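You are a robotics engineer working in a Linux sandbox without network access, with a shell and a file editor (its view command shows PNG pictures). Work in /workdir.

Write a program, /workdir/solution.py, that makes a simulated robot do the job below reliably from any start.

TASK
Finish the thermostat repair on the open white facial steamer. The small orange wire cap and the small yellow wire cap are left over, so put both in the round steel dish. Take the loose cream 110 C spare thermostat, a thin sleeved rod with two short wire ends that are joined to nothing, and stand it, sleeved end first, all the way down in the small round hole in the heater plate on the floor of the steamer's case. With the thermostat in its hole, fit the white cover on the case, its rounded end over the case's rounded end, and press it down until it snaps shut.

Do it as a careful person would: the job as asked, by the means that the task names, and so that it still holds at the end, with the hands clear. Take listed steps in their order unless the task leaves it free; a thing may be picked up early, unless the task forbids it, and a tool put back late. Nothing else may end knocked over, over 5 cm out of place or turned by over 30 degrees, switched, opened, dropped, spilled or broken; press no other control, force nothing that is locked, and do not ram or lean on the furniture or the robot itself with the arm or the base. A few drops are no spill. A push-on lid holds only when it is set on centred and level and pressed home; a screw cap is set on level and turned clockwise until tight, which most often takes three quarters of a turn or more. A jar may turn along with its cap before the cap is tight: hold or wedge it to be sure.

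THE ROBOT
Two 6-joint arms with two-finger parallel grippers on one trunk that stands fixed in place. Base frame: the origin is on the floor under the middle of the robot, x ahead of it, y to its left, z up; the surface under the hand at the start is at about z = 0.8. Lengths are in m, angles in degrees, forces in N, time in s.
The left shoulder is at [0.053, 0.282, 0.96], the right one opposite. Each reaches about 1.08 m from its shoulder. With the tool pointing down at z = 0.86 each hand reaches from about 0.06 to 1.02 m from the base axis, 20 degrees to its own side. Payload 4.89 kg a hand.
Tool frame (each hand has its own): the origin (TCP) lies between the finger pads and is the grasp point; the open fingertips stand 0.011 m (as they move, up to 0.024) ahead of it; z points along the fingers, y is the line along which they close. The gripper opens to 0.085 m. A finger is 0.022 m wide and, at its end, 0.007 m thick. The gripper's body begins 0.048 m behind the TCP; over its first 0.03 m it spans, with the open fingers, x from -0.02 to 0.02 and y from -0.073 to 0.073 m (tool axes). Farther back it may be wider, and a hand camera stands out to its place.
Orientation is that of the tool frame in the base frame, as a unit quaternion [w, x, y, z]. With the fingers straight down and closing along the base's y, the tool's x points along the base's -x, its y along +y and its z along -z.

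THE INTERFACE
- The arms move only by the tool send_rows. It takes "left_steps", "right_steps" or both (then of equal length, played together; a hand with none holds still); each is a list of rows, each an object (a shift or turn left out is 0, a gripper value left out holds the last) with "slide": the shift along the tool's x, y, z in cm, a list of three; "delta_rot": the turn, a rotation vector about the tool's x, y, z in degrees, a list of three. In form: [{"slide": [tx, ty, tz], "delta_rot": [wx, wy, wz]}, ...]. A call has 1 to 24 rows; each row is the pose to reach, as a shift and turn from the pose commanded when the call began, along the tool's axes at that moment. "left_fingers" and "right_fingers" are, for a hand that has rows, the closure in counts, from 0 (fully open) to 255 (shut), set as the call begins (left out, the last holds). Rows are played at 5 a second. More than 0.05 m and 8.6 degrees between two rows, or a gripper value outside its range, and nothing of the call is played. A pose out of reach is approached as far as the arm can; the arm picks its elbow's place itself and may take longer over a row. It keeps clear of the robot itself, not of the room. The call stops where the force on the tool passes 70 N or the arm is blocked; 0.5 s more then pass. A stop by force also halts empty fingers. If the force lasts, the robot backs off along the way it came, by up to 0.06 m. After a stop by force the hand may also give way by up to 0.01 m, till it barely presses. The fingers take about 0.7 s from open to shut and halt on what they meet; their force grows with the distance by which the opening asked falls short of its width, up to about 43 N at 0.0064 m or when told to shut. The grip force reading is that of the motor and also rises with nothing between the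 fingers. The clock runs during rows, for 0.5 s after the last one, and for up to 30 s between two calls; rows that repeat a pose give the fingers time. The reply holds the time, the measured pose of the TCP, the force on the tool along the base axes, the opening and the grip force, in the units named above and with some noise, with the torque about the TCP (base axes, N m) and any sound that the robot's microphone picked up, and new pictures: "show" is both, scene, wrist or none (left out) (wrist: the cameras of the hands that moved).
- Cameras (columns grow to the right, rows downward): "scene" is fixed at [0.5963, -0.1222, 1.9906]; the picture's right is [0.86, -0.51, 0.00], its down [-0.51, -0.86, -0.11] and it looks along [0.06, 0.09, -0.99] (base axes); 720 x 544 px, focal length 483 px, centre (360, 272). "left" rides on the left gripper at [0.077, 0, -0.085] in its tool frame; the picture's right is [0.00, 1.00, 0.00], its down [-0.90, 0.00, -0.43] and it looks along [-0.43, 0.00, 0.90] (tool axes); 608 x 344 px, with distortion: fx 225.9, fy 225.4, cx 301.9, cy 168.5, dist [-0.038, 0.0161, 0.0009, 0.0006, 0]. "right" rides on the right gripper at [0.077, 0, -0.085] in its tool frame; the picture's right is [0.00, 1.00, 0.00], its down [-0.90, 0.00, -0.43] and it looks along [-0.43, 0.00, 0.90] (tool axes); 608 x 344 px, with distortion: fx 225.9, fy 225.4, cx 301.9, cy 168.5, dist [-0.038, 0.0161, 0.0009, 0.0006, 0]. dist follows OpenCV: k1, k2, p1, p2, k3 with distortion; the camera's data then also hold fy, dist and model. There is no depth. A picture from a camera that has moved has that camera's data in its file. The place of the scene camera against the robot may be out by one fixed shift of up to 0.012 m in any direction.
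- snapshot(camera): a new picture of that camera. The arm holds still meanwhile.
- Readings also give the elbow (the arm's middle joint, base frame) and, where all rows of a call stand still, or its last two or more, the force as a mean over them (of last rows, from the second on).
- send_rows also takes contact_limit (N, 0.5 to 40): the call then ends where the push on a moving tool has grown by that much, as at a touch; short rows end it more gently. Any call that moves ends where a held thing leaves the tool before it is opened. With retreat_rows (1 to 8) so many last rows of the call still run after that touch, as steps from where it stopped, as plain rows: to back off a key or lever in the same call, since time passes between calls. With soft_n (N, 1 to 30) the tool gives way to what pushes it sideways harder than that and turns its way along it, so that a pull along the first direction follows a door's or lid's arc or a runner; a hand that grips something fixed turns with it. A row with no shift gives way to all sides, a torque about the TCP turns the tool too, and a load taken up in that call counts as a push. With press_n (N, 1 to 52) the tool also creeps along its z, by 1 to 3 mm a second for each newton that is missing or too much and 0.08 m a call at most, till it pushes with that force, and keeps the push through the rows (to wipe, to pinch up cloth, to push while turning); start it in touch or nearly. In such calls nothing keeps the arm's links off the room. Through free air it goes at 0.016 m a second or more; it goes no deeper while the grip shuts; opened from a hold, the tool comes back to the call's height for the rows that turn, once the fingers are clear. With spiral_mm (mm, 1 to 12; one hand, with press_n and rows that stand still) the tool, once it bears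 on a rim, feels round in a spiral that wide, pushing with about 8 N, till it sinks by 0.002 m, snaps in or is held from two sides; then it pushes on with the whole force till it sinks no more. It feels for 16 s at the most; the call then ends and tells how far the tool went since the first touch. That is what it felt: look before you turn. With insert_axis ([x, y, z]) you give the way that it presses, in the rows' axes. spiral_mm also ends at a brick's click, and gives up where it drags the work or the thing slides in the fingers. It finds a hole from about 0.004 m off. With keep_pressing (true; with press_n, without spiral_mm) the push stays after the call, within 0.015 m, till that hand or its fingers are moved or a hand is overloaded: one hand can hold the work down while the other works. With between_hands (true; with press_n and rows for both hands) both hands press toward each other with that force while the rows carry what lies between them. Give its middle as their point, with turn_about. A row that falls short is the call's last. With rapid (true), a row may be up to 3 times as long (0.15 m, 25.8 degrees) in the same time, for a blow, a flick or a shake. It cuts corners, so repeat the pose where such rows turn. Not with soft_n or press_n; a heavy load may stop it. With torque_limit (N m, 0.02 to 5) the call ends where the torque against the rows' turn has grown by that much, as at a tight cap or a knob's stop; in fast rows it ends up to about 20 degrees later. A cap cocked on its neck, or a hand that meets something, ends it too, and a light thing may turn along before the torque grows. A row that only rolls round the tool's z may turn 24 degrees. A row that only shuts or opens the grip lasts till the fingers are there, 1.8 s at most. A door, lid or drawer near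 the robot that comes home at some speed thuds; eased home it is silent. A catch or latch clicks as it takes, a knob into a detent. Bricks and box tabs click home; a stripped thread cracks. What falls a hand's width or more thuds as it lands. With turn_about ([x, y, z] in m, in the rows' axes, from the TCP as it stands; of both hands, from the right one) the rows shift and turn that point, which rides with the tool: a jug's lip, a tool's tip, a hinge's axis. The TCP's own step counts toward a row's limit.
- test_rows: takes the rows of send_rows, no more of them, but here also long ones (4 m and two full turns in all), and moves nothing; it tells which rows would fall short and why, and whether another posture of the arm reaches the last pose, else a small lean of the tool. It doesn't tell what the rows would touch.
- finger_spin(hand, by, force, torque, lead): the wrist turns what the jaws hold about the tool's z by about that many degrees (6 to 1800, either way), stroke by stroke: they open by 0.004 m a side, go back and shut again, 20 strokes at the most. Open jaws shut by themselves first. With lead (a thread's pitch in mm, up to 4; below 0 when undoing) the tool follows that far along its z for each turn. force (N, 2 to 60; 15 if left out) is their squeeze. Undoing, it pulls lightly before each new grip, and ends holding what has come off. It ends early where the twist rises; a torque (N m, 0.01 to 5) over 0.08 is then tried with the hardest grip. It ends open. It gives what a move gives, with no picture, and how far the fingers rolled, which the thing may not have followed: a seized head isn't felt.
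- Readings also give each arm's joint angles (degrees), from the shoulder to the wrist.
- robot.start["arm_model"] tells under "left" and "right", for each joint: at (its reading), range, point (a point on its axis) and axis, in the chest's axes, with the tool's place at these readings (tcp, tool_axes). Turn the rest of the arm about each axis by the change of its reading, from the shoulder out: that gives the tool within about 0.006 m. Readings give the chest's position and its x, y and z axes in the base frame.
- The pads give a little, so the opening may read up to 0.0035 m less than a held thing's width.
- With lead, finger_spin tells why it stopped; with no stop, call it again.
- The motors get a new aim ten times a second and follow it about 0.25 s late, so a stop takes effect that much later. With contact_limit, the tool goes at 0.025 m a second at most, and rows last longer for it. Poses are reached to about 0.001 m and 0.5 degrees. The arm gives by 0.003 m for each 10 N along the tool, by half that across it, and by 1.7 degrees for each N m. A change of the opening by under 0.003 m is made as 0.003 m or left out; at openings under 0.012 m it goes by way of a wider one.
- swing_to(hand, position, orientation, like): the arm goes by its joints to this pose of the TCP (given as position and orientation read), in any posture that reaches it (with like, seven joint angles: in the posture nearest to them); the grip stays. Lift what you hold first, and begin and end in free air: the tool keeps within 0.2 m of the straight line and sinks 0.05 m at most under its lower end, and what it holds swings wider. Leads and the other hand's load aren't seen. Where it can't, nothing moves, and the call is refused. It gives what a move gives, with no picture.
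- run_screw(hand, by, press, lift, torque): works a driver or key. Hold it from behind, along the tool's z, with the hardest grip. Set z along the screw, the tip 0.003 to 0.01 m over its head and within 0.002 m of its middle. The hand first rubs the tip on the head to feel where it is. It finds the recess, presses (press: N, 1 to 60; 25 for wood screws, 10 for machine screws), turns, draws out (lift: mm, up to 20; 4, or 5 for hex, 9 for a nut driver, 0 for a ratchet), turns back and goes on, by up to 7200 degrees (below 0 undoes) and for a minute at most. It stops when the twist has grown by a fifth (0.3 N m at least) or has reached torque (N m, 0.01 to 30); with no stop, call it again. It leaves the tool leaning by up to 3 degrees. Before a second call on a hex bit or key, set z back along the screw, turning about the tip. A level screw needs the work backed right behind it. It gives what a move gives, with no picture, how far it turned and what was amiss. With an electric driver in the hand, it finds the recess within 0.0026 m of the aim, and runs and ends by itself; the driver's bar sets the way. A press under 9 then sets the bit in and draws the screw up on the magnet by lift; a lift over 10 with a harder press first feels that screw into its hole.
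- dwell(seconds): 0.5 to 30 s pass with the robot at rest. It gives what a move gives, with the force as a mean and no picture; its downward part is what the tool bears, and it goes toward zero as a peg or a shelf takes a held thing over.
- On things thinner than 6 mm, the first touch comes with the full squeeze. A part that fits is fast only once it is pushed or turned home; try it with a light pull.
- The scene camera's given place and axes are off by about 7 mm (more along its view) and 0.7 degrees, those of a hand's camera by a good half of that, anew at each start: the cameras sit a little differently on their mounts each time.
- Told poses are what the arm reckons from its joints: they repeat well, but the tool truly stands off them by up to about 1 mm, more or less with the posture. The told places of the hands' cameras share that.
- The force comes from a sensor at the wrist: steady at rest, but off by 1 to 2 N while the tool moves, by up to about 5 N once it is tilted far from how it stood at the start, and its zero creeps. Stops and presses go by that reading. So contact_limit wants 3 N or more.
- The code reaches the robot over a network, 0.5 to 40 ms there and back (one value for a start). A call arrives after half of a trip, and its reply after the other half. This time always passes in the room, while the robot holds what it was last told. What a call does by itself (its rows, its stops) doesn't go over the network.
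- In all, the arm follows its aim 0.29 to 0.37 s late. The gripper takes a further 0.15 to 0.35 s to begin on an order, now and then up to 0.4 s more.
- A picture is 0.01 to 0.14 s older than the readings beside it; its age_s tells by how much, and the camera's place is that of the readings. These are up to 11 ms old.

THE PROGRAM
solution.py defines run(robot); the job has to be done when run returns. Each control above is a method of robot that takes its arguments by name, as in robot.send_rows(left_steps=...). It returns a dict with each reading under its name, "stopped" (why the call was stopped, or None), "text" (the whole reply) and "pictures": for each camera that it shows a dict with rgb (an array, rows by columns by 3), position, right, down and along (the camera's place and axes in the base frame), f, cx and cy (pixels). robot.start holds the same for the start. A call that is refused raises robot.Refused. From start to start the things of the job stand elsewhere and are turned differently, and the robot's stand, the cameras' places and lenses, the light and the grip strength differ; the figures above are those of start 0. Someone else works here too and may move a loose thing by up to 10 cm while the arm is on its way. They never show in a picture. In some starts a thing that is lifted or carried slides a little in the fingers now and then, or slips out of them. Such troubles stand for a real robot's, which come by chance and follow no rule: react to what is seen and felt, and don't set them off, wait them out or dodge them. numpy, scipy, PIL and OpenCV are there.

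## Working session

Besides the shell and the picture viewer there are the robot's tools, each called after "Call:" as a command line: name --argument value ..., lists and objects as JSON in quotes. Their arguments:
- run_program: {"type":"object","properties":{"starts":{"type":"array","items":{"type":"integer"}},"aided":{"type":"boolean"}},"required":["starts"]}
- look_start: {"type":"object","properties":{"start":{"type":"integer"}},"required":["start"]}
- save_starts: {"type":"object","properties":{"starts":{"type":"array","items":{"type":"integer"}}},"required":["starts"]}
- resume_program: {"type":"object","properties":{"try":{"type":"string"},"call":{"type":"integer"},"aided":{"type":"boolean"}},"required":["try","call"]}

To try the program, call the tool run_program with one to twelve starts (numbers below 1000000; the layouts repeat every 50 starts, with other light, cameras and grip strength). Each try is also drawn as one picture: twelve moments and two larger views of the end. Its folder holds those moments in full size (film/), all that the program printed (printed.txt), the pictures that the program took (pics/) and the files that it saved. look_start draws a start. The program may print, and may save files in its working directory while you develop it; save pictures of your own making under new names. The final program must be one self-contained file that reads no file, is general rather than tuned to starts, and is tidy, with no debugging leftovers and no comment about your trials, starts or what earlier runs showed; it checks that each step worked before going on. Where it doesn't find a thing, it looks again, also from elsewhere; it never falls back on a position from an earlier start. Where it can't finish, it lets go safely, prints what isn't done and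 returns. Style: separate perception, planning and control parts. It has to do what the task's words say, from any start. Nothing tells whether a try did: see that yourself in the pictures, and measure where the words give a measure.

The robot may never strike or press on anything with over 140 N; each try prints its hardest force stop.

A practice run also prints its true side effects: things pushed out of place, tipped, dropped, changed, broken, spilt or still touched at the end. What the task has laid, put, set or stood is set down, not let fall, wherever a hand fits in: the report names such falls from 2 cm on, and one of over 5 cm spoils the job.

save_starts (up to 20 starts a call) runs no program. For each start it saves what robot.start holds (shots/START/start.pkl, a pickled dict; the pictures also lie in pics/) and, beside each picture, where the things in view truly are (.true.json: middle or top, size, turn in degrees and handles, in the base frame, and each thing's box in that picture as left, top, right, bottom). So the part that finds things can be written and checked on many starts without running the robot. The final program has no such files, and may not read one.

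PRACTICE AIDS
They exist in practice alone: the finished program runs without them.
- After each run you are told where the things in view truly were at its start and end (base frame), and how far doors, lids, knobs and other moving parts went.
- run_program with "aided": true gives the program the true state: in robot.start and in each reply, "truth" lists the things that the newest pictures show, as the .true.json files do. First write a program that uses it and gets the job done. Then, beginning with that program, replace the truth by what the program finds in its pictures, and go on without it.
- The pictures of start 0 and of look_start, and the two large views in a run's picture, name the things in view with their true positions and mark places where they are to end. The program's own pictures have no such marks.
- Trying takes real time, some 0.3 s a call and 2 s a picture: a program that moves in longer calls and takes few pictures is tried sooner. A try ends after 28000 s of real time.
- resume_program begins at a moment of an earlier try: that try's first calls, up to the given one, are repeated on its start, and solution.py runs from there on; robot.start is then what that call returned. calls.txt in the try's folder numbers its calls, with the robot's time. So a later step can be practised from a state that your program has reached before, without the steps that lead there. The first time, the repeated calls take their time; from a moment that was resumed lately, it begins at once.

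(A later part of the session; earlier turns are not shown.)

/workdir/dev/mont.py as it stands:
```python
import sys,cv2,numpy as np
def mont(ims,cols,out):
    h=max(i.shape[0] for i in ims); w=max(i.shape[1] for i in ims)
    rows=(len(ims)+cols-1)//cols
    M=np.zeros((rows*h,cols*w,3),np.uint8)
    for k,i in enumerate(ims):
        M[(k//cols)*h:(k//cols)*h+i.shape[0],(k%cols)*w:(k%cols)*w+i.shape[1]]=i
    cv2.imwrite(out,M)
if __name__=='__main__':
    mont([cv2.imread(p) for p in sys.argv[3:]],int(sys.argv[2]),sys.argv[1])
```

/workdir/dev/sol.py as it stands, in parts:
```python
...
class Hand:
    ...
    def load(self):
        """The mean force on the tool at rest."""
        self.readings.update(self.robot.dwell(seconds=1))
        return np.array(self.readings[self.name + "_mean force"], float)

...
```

```bash
cd /workdir && cat src/2a_camera.py src/2b_outline.py
```

```text
# ---------------------------------------------------------------------------------------
# Perception: cameras
# ---------------------------------------------------------------------------------------

OPEN_FINGER = np.array([[0.0, 1.0], [0.22, 0.70], [0.30, 0.56], [0.40, 0.56], [0.40, 0.70],
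                        [0.34, 0.88], [0.5, 0.88], [0.5, 1.0]])     # as shares of the picture


def free_of_gripper(shape, opening):
    """A mask of the pixels in which a hand camera does not see its own gripper."""
    height, width = shape
    free = np.ones(shape, np.uint8)
    if opening < 0.08:
        free[int(0.56 * height):] = 0
    for finger in (OPEN_FINGER, OPEN_FINGER * [-1, 1] + [1, 0]):
        cv2.fillPoly(free, [np.int32(finger * [width, height])], 0)
    return free


@dataclass(frozen=True, eq=False)
class View:
    """A picture with its camera, whose axes are the picture's right, down and along."""
    rgb: np.ndarray
    free: np.ndarray
    camera: Pose
    lens: np.ndarray
    distortion: np.ndarray

    @staticmethod
    def from_picture(picture, opening):
        u, _, v = np.linalg.svd(np.column_stack([picture[k] for k in ("right", "down", "along")]))
        lens = np.array([[picture["f"], 0, picture["cx"]],
                         [0, picture.get("fy", picture["f"]), picture["cy"]], [0, 0, 1]], float)
        rgb = np.ascontiguousarray(picture["rgb"])
        return View(rgb, free_of_gripper(rgb.shape[:2], opening),
                    Pose(np.array(picture["position"], float), u @ v), lens,
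                    np.array(picture.get("dist", np.zeros(5)), float))

    def corrected(self, mount, gains):
        """The view with its camera shifted and turned on its mount, and its colours balanced."""
        unclipped = np.clip((255.0 - self.rgb.max(axis=2, keepdims=True)) / 20, 0, 1)
        balanced = self.rgb * (1 + (gains - 1) * unclipped)
        return replace(self, camera=self.camera @ Pose(mount[:3], rotation(mount[3:])),
                       rgb=np.uint8(np.clip(balanced + 0.5, 0, 255)))

    def project(self, points):
        local = self.camera.local(points)
        depth = np.maximum(local[..., 2], 1e-6)
        x, y = np.clip(local[..., 0] / depth, -3, 3), np.clip(local[..., 1] / depth, -3, 3)
        k1, k2, p1, p2, k3 = self.distortion
        r2 = x * x + y * y
        radial = 1 + r2 * (k1 + r2 * (k2 + r2 * k3))
        bent = np.stack([x * radial + 2 * p1 * x * y + p2 * (r2 + 2 * x * x),
                         y * radial + 2 * p2 * x * y + p1 * (r2 + 2 * y * y)], axis=-1)
        return bent * np.diag(self.lens)[:2] + self.lens[:2, 2]

    def local_rays(self, pixels):
        pixels = np.asarray(pixels, float).reshape(-1, 1, 2)
        flat = cv2.undistortPointsIter(pixels, self.lens, self.distortion, None, None,
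                                       (3, 30, 1e-9)).reshape(-1, 2)
        return unit(np.column_stack([flat, np.ones(len(flat))]))

    def sample(self, points):
        """The colours at a two-dimensional array of points, and which of them are in sight."""
        pixels = self.project(points).astype(np.float32)
        colours = cv2.remap(self.rgb.astype(np.float32), pixels, None, cv2.INTER_CUBIC,
                            borderMode=cv2.BORDER_REPLICATE)
        seen = cv2.remap(self.free, pixels, None, cv2.INTER_NEAREST) > 0
        return np.clip(colours, 0, 255), seen


def matched_rays(views):
    """Pairs of view numbers, and of rays in camera axes, that show the same spot."""
    sift = cv2.SIFT_create(nfeatures=1500, contrastThreshold=0.01)
    features = {}
    for number, view in enumerate(views):
        grey = cv2.cvtColor(view.rgb, cv2.COLOR_RGB2GRAY) / 255.0
        spots, descriptors = sift.detectAndCompute(np.uint8(255 * grey ** 0.6), view.free)
        if len(spots) > 2:
            features[number] = view.local_rays([spot.pt for spot in spots]), descriptors
    numbers, rays = [], []
    for i, j in itertools.combinations(features, 2):
        for best, second in cv2.BFMatcher().knnMatch(features[i][1], features[j][1], k=2):
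            if best.distance < 0.75 * second.distance:
                numbers.append((i, j))
                rays.append((features[i][0][best.queryIdx], features[j][0][best.trainIdx]))
    return np.array(numbers), np.array(rays)


def calibrate_mount(views):
    """The shift and turn of a hand camera on its mount that make its views agree."""
    numbers, rays = matched_rays(views)
    if len(numbers) < 200:
        raise Trouble("the hand camera's pictures have too little in common to calibrate it")
    origins = np.array([view.camera.origin for view in views])
    axes = np.array([view.camera.axes for view in views])
    spread = np.repeat([0.004, 0.4], 3)

    def misses(mount, chosen):
        pairs = numbers[chosen]
        a, b = np.einsum("nkij,nkj->kni", (axes @ rotation(mount[3:]))[pairs], rays[chosen])
        baseline = np.diff((origins + axes @ mount[:3])[pairs], axis=1)[:, 0]
        scale = np.sqrt(np.sum(np.cross(baseline, a) ** 2 + np.cross(baseline, b) ** 2, axis=1))
        return views[0].lens[0, 0] * np.sum(np.cross(a, b) * baseline, axis=1) / (scale + 1e-9)

    mount = np.zeros(6)
    for limit in (12.0, 5.0, 2.0, 1.2, 1.0):
        chosen = np.abs(misses(mount, slice(None))) < limit
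        mount = robust_fit(lambda trial: misses(trial, chosen), mount, spread, 0.5 * limit)
    return mount


def calibrate_colours(views):
    """The gains that make the darker greys of the views neutral."""
    pixels = np.vstack([view.rgb[view.free > 0][::11] for view in views]).astype(float)
    bright, dim = pixels.max(axis=1), pixels.min(axis=1)
    greys = pixels[(dim > 0.65 * bright) & (bright > 25) & (bright < 140)]
    return 1 / np.median(greys / greys.mean(axis=1, keepdims=True), axis=0)


# ---------------------------------------------------------------------------------------
# Perception: large things, by their outlines
# ---------------------------------------------------------------------------------------

BENCH_AREA = (0.15, 1.10, -0.75, 0.75)      # least and greatest x, least and greatest y


def around(point, radius):
    return point[0] - radius, point[0] + radius, point[1] - radius, point[1] + radius


def level_grid(area, z, cell):
    """Points of a level plane, with x growing along the columns and y along the rows."""
    x, y = np.meshgrid(np.arange(area[0], area[1], cell), np.arange(area[2], area[3], cell))
    return np.stack([x, y, np.full_like(x, z)], axis=-1)


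def edge_maps(views, grid, bins):
    """For each of so many directions, how well the views agree on an edge across it."""
    total = np.zeros((bins, *grid.shape[:2]), np.float32)
    count = np.zeros(grid.shape[:2], np.float32)
    for view in views:
        colours, seen = view.sample(grid)
        seen = cv2.erode(np.uint8(seen), np.ones((5, 5))).astype(np.float32)
        image = cv2.GaussianBlur(np.log(colours + 20), None, 0.7)
        dx, dy = (cv2.Sobel(image, -1, *order, scale=1 / 8) for order in ((1, 0), (0, 1)))
        xx, yy, xy = (product.mean(axis=2) for product in (dx * dx, dy * dy, dx * dy))
        for k in range(bins):
            angle = 2 * np.pi * k / bins
            total[k] += seen * ((xx - yy) * np.cos(angle) + 2 * xy * np.sin(angle)) / (xx + yy + 0.003)
        count += seen
    return total / (count + 0.3 * np.sqrt(len(views)))


def search_outline(views, shape, z, area, headings, cell=0.004, bins=16):
    """The level pose at height z in which the outline best matches edges, and its score."""
    margin = int(np.abs(shape.points).max() * 1.4 / cell)
    grid = level_grid(np.add(area, np.array([-1, 1, -1, 1]) * margin * cell), z, cell)
    maps = [cv2.blur(m, (2, 2)) for m in edge_maps(views, grid, bins)]
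    rows, columns = (size - 2 * margin for size in grid.shape[:2])
    best = None, -1.0
    for heading in headings:
        frame = Pose.level(np.zeros(3), heading)
        offsets = np.rint(frame.world(shape.points[::2]) / cell + 0.5).astype(int) + margin
        kinds = np.rint(bearing(frame.world(shape.normals[::2]).T) * bins / 180).astype(int) % bins
        score = sum(maps[k][y:y + rows, x:x + columns] for (x, y, _), k in zip(offsets, kinds))
        row, column = np.unravel_index(np.argmax(score), score.shape)
        if score[row, column] / len(kinds) > best[1]:
            best = (Pose.level(grid[row + margin, column + margin], heading),
                    score[row, column] / len(kinds))
    return best


def find_edges(view, points, normals, reach):
    """Where a pale body ends, within reach of each point along its normal, and which were found."""
    step = 0.00025
    offsets = np.arange(-reach - 0.002, reach + 0.002, step)
    tangents = np.cross(UP, normals)
    lines = points[:, None] + offsets[:, None] * normals[:, None]
    samples = [view.sample(lines + side * tangents[:, None]) for side in (-0.0012, 0, 0.0012)]
    colours = np.mean([colour for colour, _ in samples], axis=0)
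    seen = np.all([mask for _, mask in samples], axis=(0, 2))
    slope = np.gradient(cv2.GaussianBlur(colours, (9, 1), 1.6), axis=1) * 0.001 / step
    tint = np.stack([slope[..., 0] - slope[..., 1], slope[..., 2] - slope[..., 1]], axis=-1)
    strength = np.hypot(np.maximum(-slope.mean(axis=2), 0), np.linalg.norm(tint, axis=2))
    peak = np.argmax(strength * np.exp(-0.5 * (offsets / (1.2 * reach)) ** 2), axis=1)
    weights = np.maximum(strength - 0.6 * strength[np.arange(len(peak)), peak, None], 0)
    weights *= np.abs(offsets - offsets[peak, None]) < 0.0016
    found = weights @ offsets / (weights.sum(axis=1) + 1e-9)
    strong = strength[np.arange(len(peak)), peak] > 8
    return points + found[:, None] * normals, seen, seen & strong & (np.abs(found) < reach)


LEVEL = (0.02, 0.02, 1e-5, 1e-3, 1e-3, 10.0)    # how far a fit may shift and turn a pose


def fit_outline(views, shape, guess, freedom=LEVEL, reaches=(0.008, 0.003, 0.002)):
    """Refines a pose on the silhouette; also gives the share of the outline that agrees."""
    spread = np.append(freedom, 0.0005)

    def posed(change):
        return guess @ Pose(change[:3], rotation(change[3:6]))

    change = np.zeros(7)
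    for reach in reaches:
        pose, sightings, in_sight = posed(change), [], 0
        for view in views:
            points = shape.silhouette(pose.local(view.camera.origin))
            normals = shape.normals @ pose.axes.T
            edges, seen, found = find_edges(view, pose.world(points), normals, reach)
            planes = unit(np.cross(np.cross(UP, normals), edges - view.camera.origin))
            planes *= np.sign(np.sum(planes * normals, axis=1))[:, None]
            sightings.append(np.hstack([points, planes, edges])[found])
            in_sight += seen.sum()
        points, planes, edges = np.hsplit(np.vstack(sightings), 3)
        if len(points) < 20:
            return guess, 0.0

        def misses(trial):
            return np.sum((posed(trial).world(points) - edges) * planes, axis=1) + trial[6]

        change = robust_fit(misses, change, spread, 0.15 * reach)
    return posed(change), np.sum(np.abs(misses(change)) < 0.001) / in_sight
```

```bash
cd /workdir && cat src/2c_small.py src/3_planning.py src/4_control.py
```

```text
# ---------------------------------------------------------------------------------------
# Perception: small things, by their colours
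# ---------------------------------------------------------------------------------------

@dataclass(frozen=True, eq=False)
class Sighting:
    """A rod seen from `eye`, with its direction and how well it fits what is looked for."""
    centre: np.ndarray
    along: np.ndarray
    eye: np.ndarray
    score: float


def sight_rods(view, rod, grid):
    """The blobs on a level grid that have the rod's colour and size."""
    colours, seen = view.sample(grid)
    hue, saturation, brightness = cv2.split(cv2.cvtColor(colours / 255, cv2.COLOR_RGB2HSV))
    warm = ((hue > 12) & (hue < 100)) | (saturation < 0.08)
    mask = (warm & (brightness > rod.brightness)
            & (saturation >= rod.saturation[0]) & (saturation <= rod.saturation[1]))
    mask = cv2.morphologyEx(np.uint8(mask & seen), cv2.MORPH_CLOSE, np.ones((3, 3)))
    border = cv2.erode(np.uint8(seen), np.ones((5, 5)), borderValue=0) == 0
    count, labels, stats, _ = cv2.connectedComponentsWithStats(mask)
    cell = np.linalg.norm(grid[0, 1] - grid[0, 0])
    sizes = stats[:, cv2.CC_STAT_AREA] * cell ** 2 / (rod.length * rod.width)
    for label in np.flatnonzero((sizes > 0.4) & (sizes < 2.6)):
        blob = labels == label
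        centre = grid[blob].mean(axis=0)
        variances, axes = np.linalg.eigh(np.cov(grid[blob].T))
        (width, length), (across, along) = np.sqrt(12 * np.abs(variances[1:])), axes.T[1:]
        sight = unit(centre - view.camera.origin)
        colour = np.median(colours[blob], axis=0)[None, None] / 255
        tone, tint, _ = cv2.cvtColor(colour, cv2.COLOR_RGB2HSV).ravel()
        if border[blob].any() or sight[2] > -0.55 or tint < 0.05 or not rod.hue[0] < tone <= rod.hue[1]:
            continue
        widened = rod.width * np.hypot(1, sight @ across / sight[2])
        misfit = np.hypot(np.log(length / rod.length) / 0.2, np.log(width / widened + 1e-9) / 0.3)
        if misfit < 2:
            yield Sighting(centre, along, view.camera.origin,
                           np.exp(-0.25 * misfit ** 2) * brightness[blob].mean() ** 2)


def meeting_point(sightings):
    """Where the lines of sight meet; where they are nearly parallel, it keeps its height."""
    matrix = 0.002 * np.outer(UP, UP)
    vector = matrix @ sightings[0].centre
    for sighting in sightings:
        sight = unit(sighting.centre - sighting.eye)
        matrix = matrix + np.eye(3) - np.outer(sight, sight)
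        vector = vector + sighting.eye - sight * (sight @ sighting.eye)
    return np.linalg.solve(matrix, vector)


def find_rod(views, rod, area, allowed, z=BENCH_Z + 0.007):
    """The level pose of the best rod in the area, with x along it, or None.

    Only sightings that are `allowed` count, and marks that lie flat on the bench do not.
    """
    grid = level_grid(area, z, np.clip((area[1] - area[0]) / 500, 0.0005, 0.0014))
    sightings = [s for view in views for s in sight_rods(view, rod, grid) if allowed(s)]
    best, best_score = None, 0.0
    for first in sightings:
        group = [s for s in sightings if np.linalg.norm(s.centre - first.centre) < 0.012]
        centre = meeting_point(group)
        score = sum(s.score for s in group)
        if centre[2] > BENCH_Z + 0.0015 and score > best_score:
            along = sum(s.score * s.along * np.sign(s.along @ first.along) for s in group)
            best, best_score = Pose.level(centre, bearing(along)), score
    return best


def frame_grid(frame, half_length, half_width, cell):
    """Points of a frame's xy-plane, with its origin in the middle."""
    x, y = (cell * np.arange(-round(half / cell), round(half / cell) + 1)
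            for half in (half_length, half_width))
    return frame.world(np.stack(np.broadcast_arrays(x, y[:, None], 0.0), axis=-1))


def fit_sleeve(view, guess, reach, turns):
    """The thermostat in the xy-plane of a guessed frame, and how plain it is.

    The frame has its origin in the middle of the sleeve, and x toward the wires.
    """
    cell, half = 0.0004, THERMOSTAT.length / 2
    x, y, _ = frame_grid(Pose.level(np.zeros(3), 0), half + 0.006, 0.0068, cell).T
    sleeve = (np.abs(x) < half) & (np.abs(y) < THERMOSTAT.width / 2)
    metal = ((x < -half) & (np.abs(y) < 0.0029)) * 0.6 + ((x > half) & (np.abs(y) < 0.0024)) * 0.2
    template = np.float32([sleeve + metal, sleeve]).T.copy()
    rows, columns = template.shape[0] // 2, template.shape[1] // 2
    best = guess, -1.0
    for turn in turns:
        frame = guess @ Pose.level(np.zeros(3), turn)
        grid = frame_grid(frame, reach + columns * cell, reach + rows * cell, cell)
        colours, _ = view.sample(grid)
        cream = np.clip(colours[..., :2].min(axis=2) - colours[..., 2], 0, 25)
        match = cv2.matchTemplate(cv2.merge([colours[..., 1] / 6, cream]), template,
                                  cv2.TM_CCOEFF_NORMED)
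        _, score, _, (column, row) = cv2.minMaxLoc(match)
        if score > best[1]:
            best = Pose(grid[row + rows, column + columns], frame.axes), score
    return best


def toward_wires(view, sleeve):
    """The level sleeve's frame, turned so that x points to the end with the wires."""
    def wire_marks(frame):
        beyond = frame.shifted(frame.axes[:, 0] * (THERMOSTAT.length / 2 + 0.0145))
        colours, _ = view.sample(frame_grid(beyond, 0.005, 0.008, 0.0004))
        across = colours.mean(axis=1)
        middle = np.abs(np.linspace(-0.008, 0.008, len(across))) < 0.0035
        return np.abs(across[middle] - np.median(across[~middle], axis=0)).mean()

    return max((sleeve, Pose.level(sleeve.origin, sleeve.heading + 180)), key=wire_marks)


def find_hole(views, case):
    """The mouth of the dark round hole near its place in the case, and how plain it is."""
    cell = 0.00025
    disc = frame_grid(Pose.level(np.zeros(3), 0), HOLE_RADIUS + 0.003, HOLE_RADIUS + 0.003, cell)
    template = np.float32(np.linalg.norm(disc, axis=2) > HOLE_RADIUS)
    grid = frame_grid(Pose(case.world(HOLE), case.axes), 0.014, 0.014, cell)
    images = [np.log(colours.mean(axis=2) + 10)
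              for colours, seen in (view.sample(grid) for view in views) if seen.all()]
    if not images:
        return case.world(HOLE), 0.0
    image = np.median([image - np.median(image) for image in images], axis=0)
    _, score, _, (column, row) = cv2.minMaxLoc(cv2.matchTemplate(image, template, cv2.TM_CCOEFF_NORMED))
    return grid[row + len(template) // 2, column + len(template) // 2], score


def behind_steamer(case, sighting):
    """Whether the line of sight runs into the open case or through it."""
    eye, point = case.local(sighting.eye), case.local(sighting.centre)
    at_rim = point + (eye - point) * point[2] / (point[2] - eye[2])
    return bool(np.all(np.sum((at_rim - RIM.points) * RIM.normals, axis=1) < 0.004))


# ---------------------------------------------------------------------------------------
# Planning
# ---------------------------------------------------------------------------------------

CAMERA = np.array([0.077, 0.0, -0.085])     # in the tool frame
SIGHT = np.array([-0.21, 0.0, 0.98])        # the line of sight that the fingers leave most free
FULL_OPENING = 0.085
GIVE_PER_NEWTON = 0.0003


def finger_counts(opening):
    return int(round(np.interp(opening, [0, 0.0059, 0.0149, 0.0285, FULL_OPENING],
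                               [255, 235, 210, 170, 0])))


@dataclass(frozen=True)
class Arm:
    """What is needed of an arm's build to keep its wrist within its range."""
    base: np.ndarray
    wrist_offset: float

    @staticmethod
    def from_model(model, chest):
        base = np.array(model["point"][0], float)
        offset = (np.array(model["tcp"]) - base) @ np.array(model["axis"][1])
        return Arm(base + chest, -np.sign(base[1]) * abs(offset))

    @property
    def side(self):
        return np.sign(self.base[1])

    def plane(self, point):
        """The heading of the arm's plane when its hand is at the point."""
        reach = (point - self.base)[:2]
        sine = np.clip(self.wrist_offset / np.linalg.norm(reach), -1, 1)
        return bearing(reach) - np.degrees(np.arcsin(sine))

    def _lean_and_heading(self, pose):
        lean = swing(-UP, pose.axes[:, 2])
        heading = bearing((rotation(lean).T @ pose.axes @ FINGERS_DOWN)[:, 0])
        plane = self.plane(pose.origin)
        return lean, plane + wrap(heading - plane)

    def line(self, start, end, step, turn=7.0):
        """Poses along a straight line, turning the way that the wrist's range allows."""
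        (lean0, heading0), (lean1, heading1) = map(self._lean_and_heading, (start, end))
        angle = np.hypot(np.linalg.norm(lean1 - lean0), heading1 - heading0)
        count = int(np.ceil(max(np.linalg.norm(end.origin - start.origin) / step, angle / turn, 1)))
        return [Pose(start.origin + t * (end.origin - start.origin),
                     rotation(lean0 + t * (lean1 - lean0))
                     @ downward(heading0 + t * (heading1 - heading0)))
                for t in np.arange(1, count + 1) / count]


def viewpoint(target, distance, axes):
    """The tool pose from which the hand's camera sees the target at that distance."""
    return Pose.placing(CAMERA + distance * SIGHT, target, axes)


# ---------------------------------------------------------------------------------------
# Control
# ---------------------------------------------------------------------------------------

ROWS_PER_CALL = 24


class Hand:
    """One arm with its gripper and camera.  `aim` is the pose last commanded."""

    def __init__(self, robot, name, readings):
        self.robot, self.name, self.readings = robot, name, readings
        self.arm = Arm.from_model(robot.start["arm_model"][name], readings["chest position"])
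        self.aim = self.pose
        self.mount = np.zeros(6)

    @property
    def pose(self):
        w, x, y, z = self.readings[self.name + "_orientation"]
        return Pose(np.array(self.readings[self.name + "_position"], float),
                    Rotation.from_quat([x, y, z, w]).as_matrix())

    @property
    def opening(self):
        return self.readings[self.name + "_gripper_width"]

    def _rows(self, poses):
        return [{"slide": (100 * self.aim.local(pose.origin)).tolist(),
                 "delta_rot": rotation_vector(self.aim.axes.T @ pose.axes).tolist()}
                for pose in poses]

    def _play(self, poses, opening=None, **options):
        """Plays the poses as rows, and gives the reply of the last call."""
        if opening is not None:
            options[self.name + "_fingers"] = finger_counts(opening)
        for first in range(0, len(poses), ROWS_PER_CALL):
            part = poses[first:first + ROWS_PER_CALL]
            try:
                reply = self.robot.send_rows(**{self.name + "_steps": self._rows(part)}, **options)
            except self.robot.Refused as refusal:
                raise Trouble(f"the {self.name} arm refused a move: {refusal}") from refusal
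            self.readings.update(reply)
            self.aim = self.pose if reply["stopped"] else part[-1]
            if reply["stopped"]:
                break
        return reply

    def can_follow(self, waypoints):
        poses = [pose for start, end in itertools.pairwise([self.aim, *waypoints])
                 for pose in self.arm.line(start, end, step=0.25, turn=45)]
        try:
            reply = self.robot.test_rows(**{self.name + "_steps": self._rows(poses)})
        except self.robot.Refused:
            return False
        return not any("fall short" in key for key in reply)

    def move(self, goal, step=0.04, opening=None):
        """Goes straight to the pose through free air."""
        reply = self._play(self.arm.line(self.aim, goal, step) + [goal], opening)
        if reply["stopped"]:
            raise Trouble(f"the {self.name} hand was stopped: {reply['stopped']}")
        if np.linalg.norm(self.pose.origin - goal.origin) > 0.005:
            self.aim = self.pose
            raise Trouble(f"the {self.name} hand fell short of its goal")

    def follow(self, waypoints, step=0.04):
        for goal in waypoints:
            self.move(goal, step)

    def feel(self, shift, force=3.0):
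        """Moves slowly by at most `shift`, and tells whether something was touched."""
        poses = self.arm.line(self.aim, self.aim.shifted(shift), step=0.004)
        return bool(self._play(poses, contact_limit=force)["stopped"])

    def press(self, force):
        """Pushes along the fingers, and tells whether a snap was heard."""
        reply = self._play([self.aim] * 4, press_n=force)
        self.aim = self.pose.shifted(self.pose.axes[:, 2] * GIVE_PER_NEWTON * force)
        return "snap" in str(reply.get("heard", ""))

    def grip(self, opening):
        self._play([self.aim], opening)
        return self.opening

    def load(self):
        """The mean force on the tool at rest."""
        self.readings.update(self.robot.dwell(seconds=1))
        return np.array(self.readings[self.name + "_mean force"], float)

    def look(self):
        reply = self.robot.snapshot(camera=self.name)
        self.readings.update(reply)
        return View.from_picture(reply["pictures"][self.name], self.opening).remounted(self.mount)
```

```bash
cd /workdir && cat dev/d1.py dev/data.py dev/t_small.py dev/show.py
```

```text
def run(robot):
    rd=dict(robot.start); hands={n:Hand(robot,n,rd) for n in ('left','right')}
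    T={t['name']:t for t in rd['truth']}; case=np.array(T['facial steamer']['centre']); case[2]=0.945; d=case-[0.645,-0.008,0.945]
    def P(x,y,z,*a): return Pose(np.array([x,y,z]),downward(*a))
    def go(h,pose,name):
        if h.can_follow([pose]): h.move(pose); save(h,name)
        else: print('no',name)
    for h in hands.values(): h.move(P(0.36,0.56*h.arm.side,1.15,0))
    for n,h in hands.items():
        s=h.arm.side; c=n[0]
        for i,(x,y,hd,ln) in enumerate([(0.40,0.45,-40,-10),(0.42,0.22,0,0),(0.42,0.16,-85,-12),(0.60,0.22,-30,10),(0.62,0.42,0,0)]):
            go(h,P(x,y*s,1.16,hd*s,ln),f'{c}o{i}')
        pl=h.arm.plane(case)
        for i,(hd,ln,to,dist) in enumerate([(-110,0,0,.26),(-110,25,-110,.26),(-55,-12,-55,.24),(0,25,0,.26),(0,-12,0,.22),(55,15,-40,.26),(110,25,110,.26),(110,0,0,.24),(160,0,0,.24)]):
            go(h,viewpoint(case,dist,downward(pl+s*hd,ln,pl+s*to)),f'{c}r{i}')
        hole=np.array([0.673,0.010,0.851])+d
        for i,hd in enumerate([11,-40*s,60*s]):
            go(h,viewpoint(hole,0.25,downward(hd)),f'{c}h{i}')
        def low(t,dist,R,name):
            v=viewpoint(t,dist,R); go(h,v,name)
        if n=='left':
            cap=np.array([0.898,0.297,0.81])+d
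            h.move(P(0.75,cap[1],1.05,0))
            low(cap,0.25,downward(0,20),'lc0'); low(cap,0.17,downward(0,15),'lc1')
            h.move(P(0.75,cap[1],1.05,0))
            dish=np.array(T['steel parts dish']['centre']) if 'steel parts dish' in T else None
            if dish is not None:
                h.move(P(0.42,dish[1],1.05,0))
                low(dish,0.26,downward(h.arm.plane(dish),-12),'ld0')
        else:
            cov=np.array([0.852,-0.428,0.82])+d
            h.move(P(0.70,-0.3,1.08,0))
            low(cov,0.30,downward(0,15),'rk0'); low(cov,0.28,downward(-82,15,0),'rk1')
            nose=np.array([0.836,-0.314,0.81])+d
            low(nose+[0,-0.06,0],0.2,downward(-82,10,0),'rk2'); low(nose,0.17,downward(-82),'rk3')
            h.move(P(0.75,-0.35,1.0,-40))
            th=np.array([0.395,-0.15,0.804])+d
            h.move(P(0.42,th[1],1.05,0))
            low(th,0.25,downward(0),'rt0'); low(th,0.16,downward(0),'rt1')
        h.move(h.aim.at_height(1.12)); h.move(P(0.36,0.56*s,1.15,0))
    p=dict(robot.snapshot(camera='scene')['pictures']['scene']); pickle.dump(p,open('scene.pkl','wb'))
import pickle,glob,os,json,sys
sys.path.insert(0,'/workdir/dev')
from sol import *
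from mont import mont
np.set_printoptions(linewidth=200,suppress=True,precision=4)
OFF={'013_start0':(0,0),'013_start27':(0,0),'013_start48':(0.05,-0.05),'013_start4':(0,0.1)}
def raw(run,pat):
    out={}
    for f in sorted(glob.glob(f'/workdir/runs/{run}/{pat}.pkl')):
        p=pickle.load(open(f,'rb')); out[os.path.basename(f)[:-4]]=View.from_picture(p,p['width'])
    return out
def mounts(run):
    f=f'/workdir/runs/{run}/mounts.npy'
    if not os.path.exists(f): np.save(f,[calibrate_mount(list(raw(run,c+'[orh]?').values())) for c in 'lr'])
    return dict(zip('lr',np.load(f)))
def views(run,pat):
    M=mounts(run); G={c:calibrate_colours(list(raw(run,c+'[or]?').values())) for c in 'lr'}
    return {n:v.corrected(M[n[0]],G[n[0]]) for n,v in raw(run,pat).items()}
def plane(frame,x0,x1,y0,y1,res,z=0):
    X,Y=np.meshgrid(np.arange(x0,x1,res),np.arange(y1,y0,-res)); return frame.world(np.stack([X,Y,X*0+z],-1))
def bgr(c,g=0.8): return np.uint8(255*(np.clip(c,0,255)/255)**g)[...,::-1].copy()
def label(im,t): cv2.putText(im,t,(4,14),0,0.5,(0,255,0),1); return im
class Plot:
    def __init__(s,x0,x1,y0,y1,dx,dy,t='',w=600,h=400):
        s.a=(x0,x1,y0,y1,w,h); s.im=np.full((h,w,3),255,np.uint8)
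        for x in np.arange(np.ceil(x0/dx)*dx,x1,dx): u,_=s.px(x,0); cv2.line(s.im,(u,0),(u,h),(220,)*3); cv2.putText(s.im,f'{x:.3g}' if abs(x)>1e-9 else '0',(u+2,h-4),0,0.35,(0,0,0))
        for y in np.arange(np.ceil(y0/dy)*dy,y1,dy): _,v=s.px(0,y); cv2.line(s.im,(0,v),(w,v),(220,)*3); cv2.putText(s.im,f'{y:.3g}' if abs(y)>1e-9 else '0',(2,v-2),0,0.35,(0,0,0))
        cv2.putText(s.im,t,(40,14),0,0.5,(0,120,0))
    def px(s,x,y): x0,x1,y0,y1,w,h=s.a; return int((x-x0)/(x1-x0)*w),int((y1-y)/(y1-y0)*h)
    def pts(s,X,Y,c=(200,0,0),r=0):
        for x,y in zip(X,Y):
            if np.isfinite(x+y): cv2.circle(s.im,s.px(x,y),r,c,-1)
        return s
ims=[]
import sys; sys.path.insert(0,'/workdir/dev')
from data import *
import time
for run in OFF:
    o=np.r_[OFF[run],0]; case=Pose.level(o+[0.645,-0.0066,0.945],90); V=views(run,'[lr]??'); ok=lambda s:not behind_steamer(case,s)
    print(run)
    W=[v for n,v in V.items() if n[1] in 'or']
    for rod in (*CAPS,THERMOSTAT):
        t=time.time(); f=find_rod(W,rod,BENCH_AREA,ok); t=time.time()-t
        g=level_grid(BENCH_AREA,0.807,0.0014); S=[s for v in W for s in sight_rods(v,rod,g) if ok(s)]
        cl={}
        for s in S:
            k=next((k for k in cl if np.linalg.norm(np.array(k)-s.centre[:2])<0.015),tuple(s.centre[:2].round(3).tolist())); cl.setdefault(k,[]).append(s)
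        print(' ',rod.name,f.origin-o,round(f.heading,1),round(t,1),[(k,len(v),round(float(sum(s.score for s in v)),1),round(float(meeting_point(v)[2]),4)) for k,v in cl.items() if sum(s.score for s in v)>0.35])
        C=[V[n] for n in (('rt0','rt1') if rod is THERMOSTAT else ('lc0','lc1'))]
        f=find_rod(C,rod,around(f.origin,0.15),ok); print('     close',f.origin-o,round(f.heading,1),end=' ')
        if rod is THERMOSTAT:
            for v in C:
                s,q=fit_sleeve(v,toward_wires(v,f.at_height(0.8035)),0.006,np.arange(-5,5.1,1)); print('|',s.origin-o,round(s.heading,1),round(q,2),end='')
        print()
    for h in 'lr':
        H=[v for n,v in V.items() if n[0]==h and n[1] in 'rh']; c,_=fit_outline(H,RIM,case); p,q=find_hole(H,c); print('  hole',p-o,c.local(p),round(q,2))
        g=frame_grid(Pose(c.world(HOLE),c.axes),.014,.014,.00025)
        if run in ('013_start0','013_start27'):
            I=[bgr(v.sample(g)[0],0.5) for v in H]
            for i in I: cv2.circle(i,(56,56),20,(0,255,0),1)
            ims+=(I+[I[0]*0]*12)[:12]
mont(ims,12,'/workdir/view/a.png')
import sys,pickle,cv2,numpy as np
sys.path.insert(0,'/workdir/dev')
from mont import mont
# show.py out cols scale dir names... ; name may have :x0,y0,x1,y1 crop
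out,cols,sc,d=sys.argv[1],int(sys.argv[2]),float(sys.argv[3]),sys.argv[4]
import os
g=float(os.environ.get('G',1))
ims=[]
for n in sys.argv[5:]:
    crop=None
    if ':' in n: n,c=n.split(':'); crop=list(map(int,c.split(',')))
    if os.path.exists(f'{d}/{n}.pkl'): im=pickle.load(open(f'{d}/{n}.pkl','rb'))['rgb'][...,::-1]
    else: im=cv2.imread(f'{d}/{n}' + ('' if n.endswith('.png') else '.png'))
    if crop: im=im[crop[1]:crop[3],crop[0]:crop[2]]
    im=cv2.resize(im,None,fx=sc,fy=sc,interpolation=cv2.INTER_CUBIC)
    if g!=1: im=(255*(im/255.)**g).astype(np.uint8)
    cv2.putText(im,n,(4,14),0,0.5,(0,255,0),1); ims.append(im)
mont(ims,cols,'/workdir/view/'+out+'.png')
```

View /workdir/start0/pics/000_scene.png

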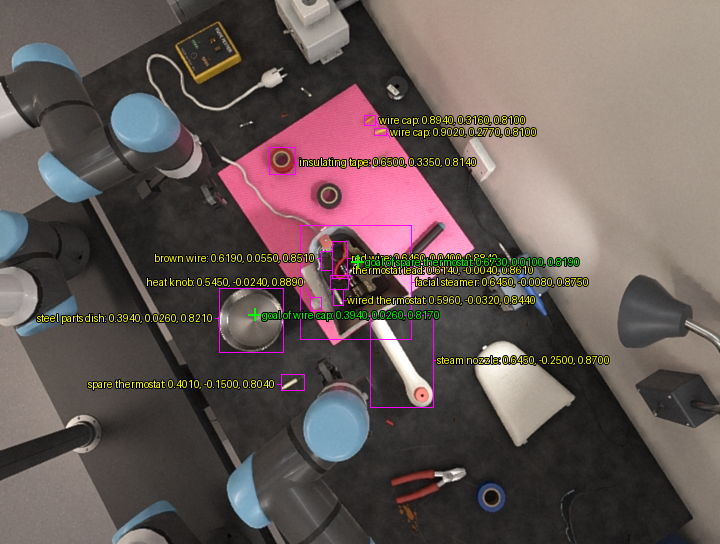

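```bash
cd /workdir && ls runs runs/013_start0 | head -100; cat runs/013_start0/printed.txt | head -30; python3 - <<'E'
import json
for t in json.load(open('shots/0/pics/000_scene.true.json')) if False else []: pass
import glob
print(glob.glob('shots/0/*'),glob.glob('shots/0/*/*'))
E
```

```text
runs:
004_start0
005_start0
006_start0
007_start0
008_start0
009_start0
010_start0
011_start0
012_start0
013_start0
013_start27
013_start4
013_start48

runs/013_start0:
calls.txt
film
film.png
lc0.pkl
lc1.pkl
ld0.pkl
lh0.pkl
lh1.pkl
lh2.pkl
lo0.pkl
lo1.pkl
lo2.pkl
lo3.pkl
lo4.pkl
lr0.pkl
lr1.pkl
lr2.pkl
lr3.pkl
lr4.pkl
lr5.pkl
lr6.pkl
lr7.pkl
lr8.pkl
mounts.npy
pics
printed.txt
rh0.pkl
rh1.pkl
rh2.pkl
rk0.pkl
rk1.pkl
rk2.pkl
rk3.pkl
ro0.pkl
ro1.pkl
ro2.pkl
ro3.pkl
ro4.pkl
rr0.pkl
rr1.pkl
rr2.pkl
rr3.pkl
rr4.pkl
rr5.pkl
rr6.pkl
rr7.pkl
rr8.pkl
rt0.pkl
rt1.pkl
scene.pkl
solution.py
['shots/0/start.pkl', 'shots/0/pics'] ['shots/0/pics/000_scene.png', 'shots/0/pics/000_left.json', 'shots/0/pics/000_left.png', 'shots/0/pics/000_scene.json', 'shots/0/pics/000_scene.true.json', 'shots/0/pics/000_right.true.json', 'shots/0/pics/000_right.png', 'shots/0/pics/000_left.true.json', 'shots/0/pics/000_right.json']
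```

```bash
cd /workdir && ls dev; cat dev/e7.py; echo ------; cat dev/lib.py; cat shots/0/pics/000_scene.true.json | python3 -c "
import json,sys
d=json.load(sys.stdin)
d=d if isinstance(d,list) else d.get('things',d)
for t in d: print(t)
"
```

```text
cal0.pkl
common.py
d1.py
data.py
e1.py
e2.py
e3.py
e4.py
e5.py
e6.py
e7.py
e8.py
e9.py
geo.py
lib.py
mont.py
shape_fit.py
show.py
sol.py
stub.py
t_small.py
def run(robot):
    b=B(robot)
    def dw(h,t,s=1): b.up(robot.dwell(seconds=s)); b.say(h,t)
    H=np.array([0.42,0,1.0]); RA=T(90,45); RB=T(-90,45)@Rz(-90)
    print(RB.round(2))
    top=H+RA@[-0.027,0,0.0208]
    zb=RB[:,2]; off=-RB[:,0]*0.0065
    b.move('left',top-zb*0.09+off,RB,g=200,hold=1); b.say('left'); b.snap('left','a1')
    b.move('left',top-zb*(0.024+0.008)+off,RB,step=0.02,hold=1); b.snap('left','a2'); b.snap('right','a2r')
    b.grip('left',255); b.say('left','wires?'); b.say('right'); tr(b.snap('left','a3'),'spare')
    b.grip('right',170); b.say('left','alone')
    b.move('right',H-RA[:,2]*0.04,RA,step=0.02,hold=1); tr(b.snap('left','a5'),'spare');b.snap('right','a5r')
    R=T(11); tip=np.array([0.0065,0,0.072])
    b.move2([0.50,0.2,1.03],R,[0.45,-0.35,1.08],T(0),hold=1); tr(b.snap('left','a6'),'spare'); b.say('left')
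    b.move('left',[0.42,0.3,1.0],R,hold=1); tr(b.snap('left','a7'),'spare')
    hole=np.array([0.673,0.01,0.851])
    b.move('left',hole+[0,0,0.13]-R@tip,R,hold=1); tr(b.snap('left','a8'),'spare'); b.say('left')
    for dz in [0.05,0.01]:
        b.move('left',hole+[0,0,dz]-R@tip,R,step=0.02,hold=1); tr(b.snap('left',f'b{int(dz*1000)}'),'spare','splice'); b.say('left')
    b.move('left',hole+[0,0,-0.04]-R@tip,R,contact_limit=3); tr(b.snap('left','b1'),'spare','splice'); b.say('left')
    b.grip('left',215); tr(b.snap('left','b2'),'spare','splice'); b.say('left')
    b.move('left',hole+[0,0,0.06]-R@tip,R,step=0.015,hold=1); tr(b.snap('left','b3'),'spare','splice')
    b.move('left',hole+[0,0,0.12]-R@tip,R,hold=1); tr(b.snap('left','b4'),'spare','splice')
------
import numpy as np, cv2, pickle
from scipy.spatial.transform import Rotation as Rot
DOWN=np.array([[-1.,0,0],[0,1,0],[0,0,-1]])
CAM_P=np.array([0.077,0,-0.085])
def Rz(d): return Rot.from_euler('z',d,degrees=True).as_matrix()
def Ry(d): return Rot.from_euler('y',d,degrees=True).as_matrix()
def Rx(d): return Rot.from_euler('x',d,degrees=True).as_matrix()
def q2R(q): return Rot.from_quat([q[1],q[2],q[3],q[0]]).as_matrix()
def R2q(R):
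    q=Rot.from_matrix(R).as_quat(); return [float(q[3]),float(q[0]),float(q[1]),float(q[2])]
class B:
    def __init__(s,robot):
        s.r=robot; s.last=dict(robot.start); s.n=0
    def up(s,rep):
        s.last.update(rep); return rep
    def pose(s,h): return np.array(s.last[h+'_position'],float),q2R(s.last[h+'_orientation'])
    def rows(s,h,p,R,step=0.04,astep=7,nmin=1):
        p0,R0=s.pose(h); d=R0.T@(np.asarray(p)-p0); w=Rot.from_matrix(R0.T@R).as_rotvec(degrees=True)
        n=int(max(nmin,np.ceil(np.linalg.norm(d)/step),np.ceil(np.linalg.norm(w)/astep)))
        return [{'slide':(d*100*k/n).tolist(),'delta_rot':(w*k/n).tolist()} for k in range(1,n+1)]
    def move(s,h,p,R=None,g=None,step=0.04,astep=7,hold=0,**kw):
        if R is None: R=s.pose(h)[1]
        while True:
            rows=s.rows(h,p,R,step,astep); last=len(rows)+hold<=24
            rows=rows+[rows[-1]]*hold if last else rows[:min(24,len(rows)-1)]
            a={h+'_steps':rows}
            if g is not None: a[h+'_fingers']=int(g)
            rep=s.up(s.r.send_rows(**a,**kw))
            if rep['stopped']: print('STOP',h,rep['stopped'])
            if last or rep['stopped']: return rep
    def move2(s,pl,Rl,pr,Rr,step=0.04,astep=7,gl=None,gr=None,hold=0,**kw):
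        while True:
            n=max(len(s.rows('left',pl,Rl,step,astep)),len(s.rows('right',pr,Rr,step,astep)))
            l=s.rows('left',pl,Rl,step,astep,n); r=s.rows('right',pr,Rr,step,astep,n)
            last=n+hold<=24
            l=l+[l[-1]]*hold if last else l[:min(24,n-1)]; r=r+[r[-1]]*hold if last else r[:min(24,n-1)]
            a={}
            if gl is not None: a['left_fingers']=gl
            if gr is not None: a['right_fingers']=gr
            rep=s.up(s.r.send_rows(left_steps=l,right_steps=r,**a,**kw))
            if rep['stopped']: print('STOP2',rep['stopped'])
            if last or rep['stopped']: return rep
    def grip(s,h,g,n=1):
        return s.up(s.r.send_rows(**{h+'_steps':[{}]*n,h+'_fingers':int(g)}))
    def snap(s,c,name=None):
        rep=s.r.snapshot(camera=c); p=rep['pictures'][c]
        s.up({k:v for k,v in rep.items() if k!='pictures'})
        name=name or f'p{s.n:02d}'; s.n+=1
        p=dict(p); p['truth']=rep.get('truth')
        for h in ['left','right']: p[h+'_pose']=s.pose(h); p[h+'_width']=s.last[h+'_gripper_width']
        pickle.dump(p,open(name+'.pkl','wb')); return p
    def say(s,h,t=''):
        L=s.last; p,R=s.pose(h)
        print(t,h,'p',p.round(4),'z',R[:,2].round(3),'F',L[h+'_ft_force'],'T',L[h+'_wrist_torque'],'w',L[h+'_gripper_width'],'g',L[h+'_grasp_force'],'J',L[h+'_joint angles'],flush=True)
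    def cam_at(s,h,c,R,**kw):
        return s.move(h,np.asarray(c)-R@CAM_P,R,hold=1,**kw)
def T(yaw,tilt=0): return Rz(yaw)@Ry(-tilt)@DOWN
def tr(rep,*names):
    for t in rep.get('truth') or []:
        if any(n in t['name'] for n in names): print('   ',t['name'],t.get('centre'),t.get('yaw'),t.get('tilt'),t.get('foot_top_z'))
{'name': 'wire cap', 'centre': [0.894, 0.316, 0.81], 'size': [0.01, 0.01, 0.032], 'yaw': 96.0, 'tilt': 90, 'foot_top_z': [0.805, 0.815], 'box': [364, 115, 375, 125]}
{'name': 'steel parts dish', 'centre': [0.394, 0.026, 0.821], 'size': [0.15, 0.146, 0.042], 'yaw': -82.0, 'tilt': 0, 'foot_top_z': [0.8, 0.842], 'box': [219, 288, 283, 352]}
{'name': 'wire cap', 'centre': [0.902, 0.277, 0.81], 'size': [0.01, 0.01, 0.032], 'yaw': 79.0, 'tilt': 90, 'foot_top_z': [0.805, 0.815], 'box': [374, 128, 386, 135]}
{'name': 'spare thermostat', 'centre': [0.401, -0.15, 0.804], 'size': [0.007, 0.007, 0.062], 'yaw': 90.0, 'tilt': 90, 'foot_top_z': [0.8, 0.807], 'box': [281, 374, 304, 390]}
{'name': 'heater hole', 'top': [0.673, 0.01, 0.819], 'size': [0.01, 0.01], 'yaw': -90.0}
{'name': 'facial steamer', 'centre': [0.645, -0.008, 0.875], 'size': [0.224, 0.181, 0.14], 'yaw': -90.0, 'tilt': 0, 'foot_top_z': [0.805, 0.945], 'box': [300, 225, 411, 339]}
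{'name': 'steam nozzle', 'centre': [0.645, -0.25, 0.87], 'handles': [[0.645, -0.316, 0.903]], 'moves': 'turns', 'axis': [0.0, -1.0, 0.0], 'pivot': [0.645, -0.19, 0.867], 'now': 0.0, 'shut_open': [0.0, 90.0], 'box': [370, 315, 433, 407]}
{'name': 'heat knob', 'centre': [0.545, -0.024, 0.889], 'moves': 'turns', 'axis': [1.0, 0.0, 0.0], 'pivot': [0.554, -0.024, 0.889], 'now': 35.0, 'shut_open': [-35.0, 35.0], 'box': [310, 297, 321, 310]}
{'name': 'white lamp lead', 'centre': [0.619, 0.076, 0.881], 'corners': [[0.627, 0.075, 0.895], [0.626, 0.083, 0.86], [0.612, 0.074, 0.885], [0.615, 0.071, 0.893]], 'top_z': 0.897}
{'name': 'steamer power switch', 'centre': [0.542, 0.031, 0.884], 'handles': [[0.538, 0.031, 0.882]], 'moves': 'turns', 'axis': [0.0, 1.0, 0.0], 'pivot': [0.553, 0.031, 0.889], 'now': -25.0, 'shut_open': [-25.0, 25.0]}
{'name': 'insulating tape', 'centre': [0.65, 0.335, 0.814], 'size': [0.062, 0.062, 0.019], 'yaw': 50.0, 'tilt': 0, 'foot_top_z': [0.805, 0.824], 'box': [269, 147, 295, 174]}
{'name': 'wired thermostat', 'centre': [0.596, -0.032, 0.844], 'size': [0.007, 0.007, 0.04], 'yaw': 177.0, 'tilt': 90, 'foot_top_z': [0.84, 0.847], 'box': [333, 289, 343, 305]}
{'name': 'blue wire', 'centre': [0.661, 0.064, 0.871], 'corners': [[0.673, 0.042, 0.866], [0.644, 0.077, 0.863], [0.642, 0.076, 0.859], [0.673, 0.042, 0.866]], 'top_z': 0.877}
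{'name': 'brown wire', 'centre': [0.619, 0.055, 0.851], 'corners': [[0.637, 0.063, 0.86], [0.61, 0.065, 0.85], [0.608, 0.054, 0.842], [0.616, 0.03, 0.842]], 'top_z': 0.863, 'box': [321, 251, 332, 270]}
{'name': 'red wire', 'centre': [0.646, 0.04, 0.884], 'corners': [[0.668, 0.064, 0.887], [0.642, 0.083, 0.859], [0.619, 0.004, 0.883], [0.64, -0.001, 0.882]], 'top_z': 0.896, 'box': [332, 241, 347, 278]}
{'name': 'thermostat lead', 'centre': [0.614, -0.004, 0.861], 'corners': [[0.641, -0.004, 0.882], [0.641, -0.004, 0.882], [0.601, 0.007, 0.845], [0.599, -0.012, 0.844]], 'top_z': 0.883, 'box': [330, 275, 348, 289]}
```

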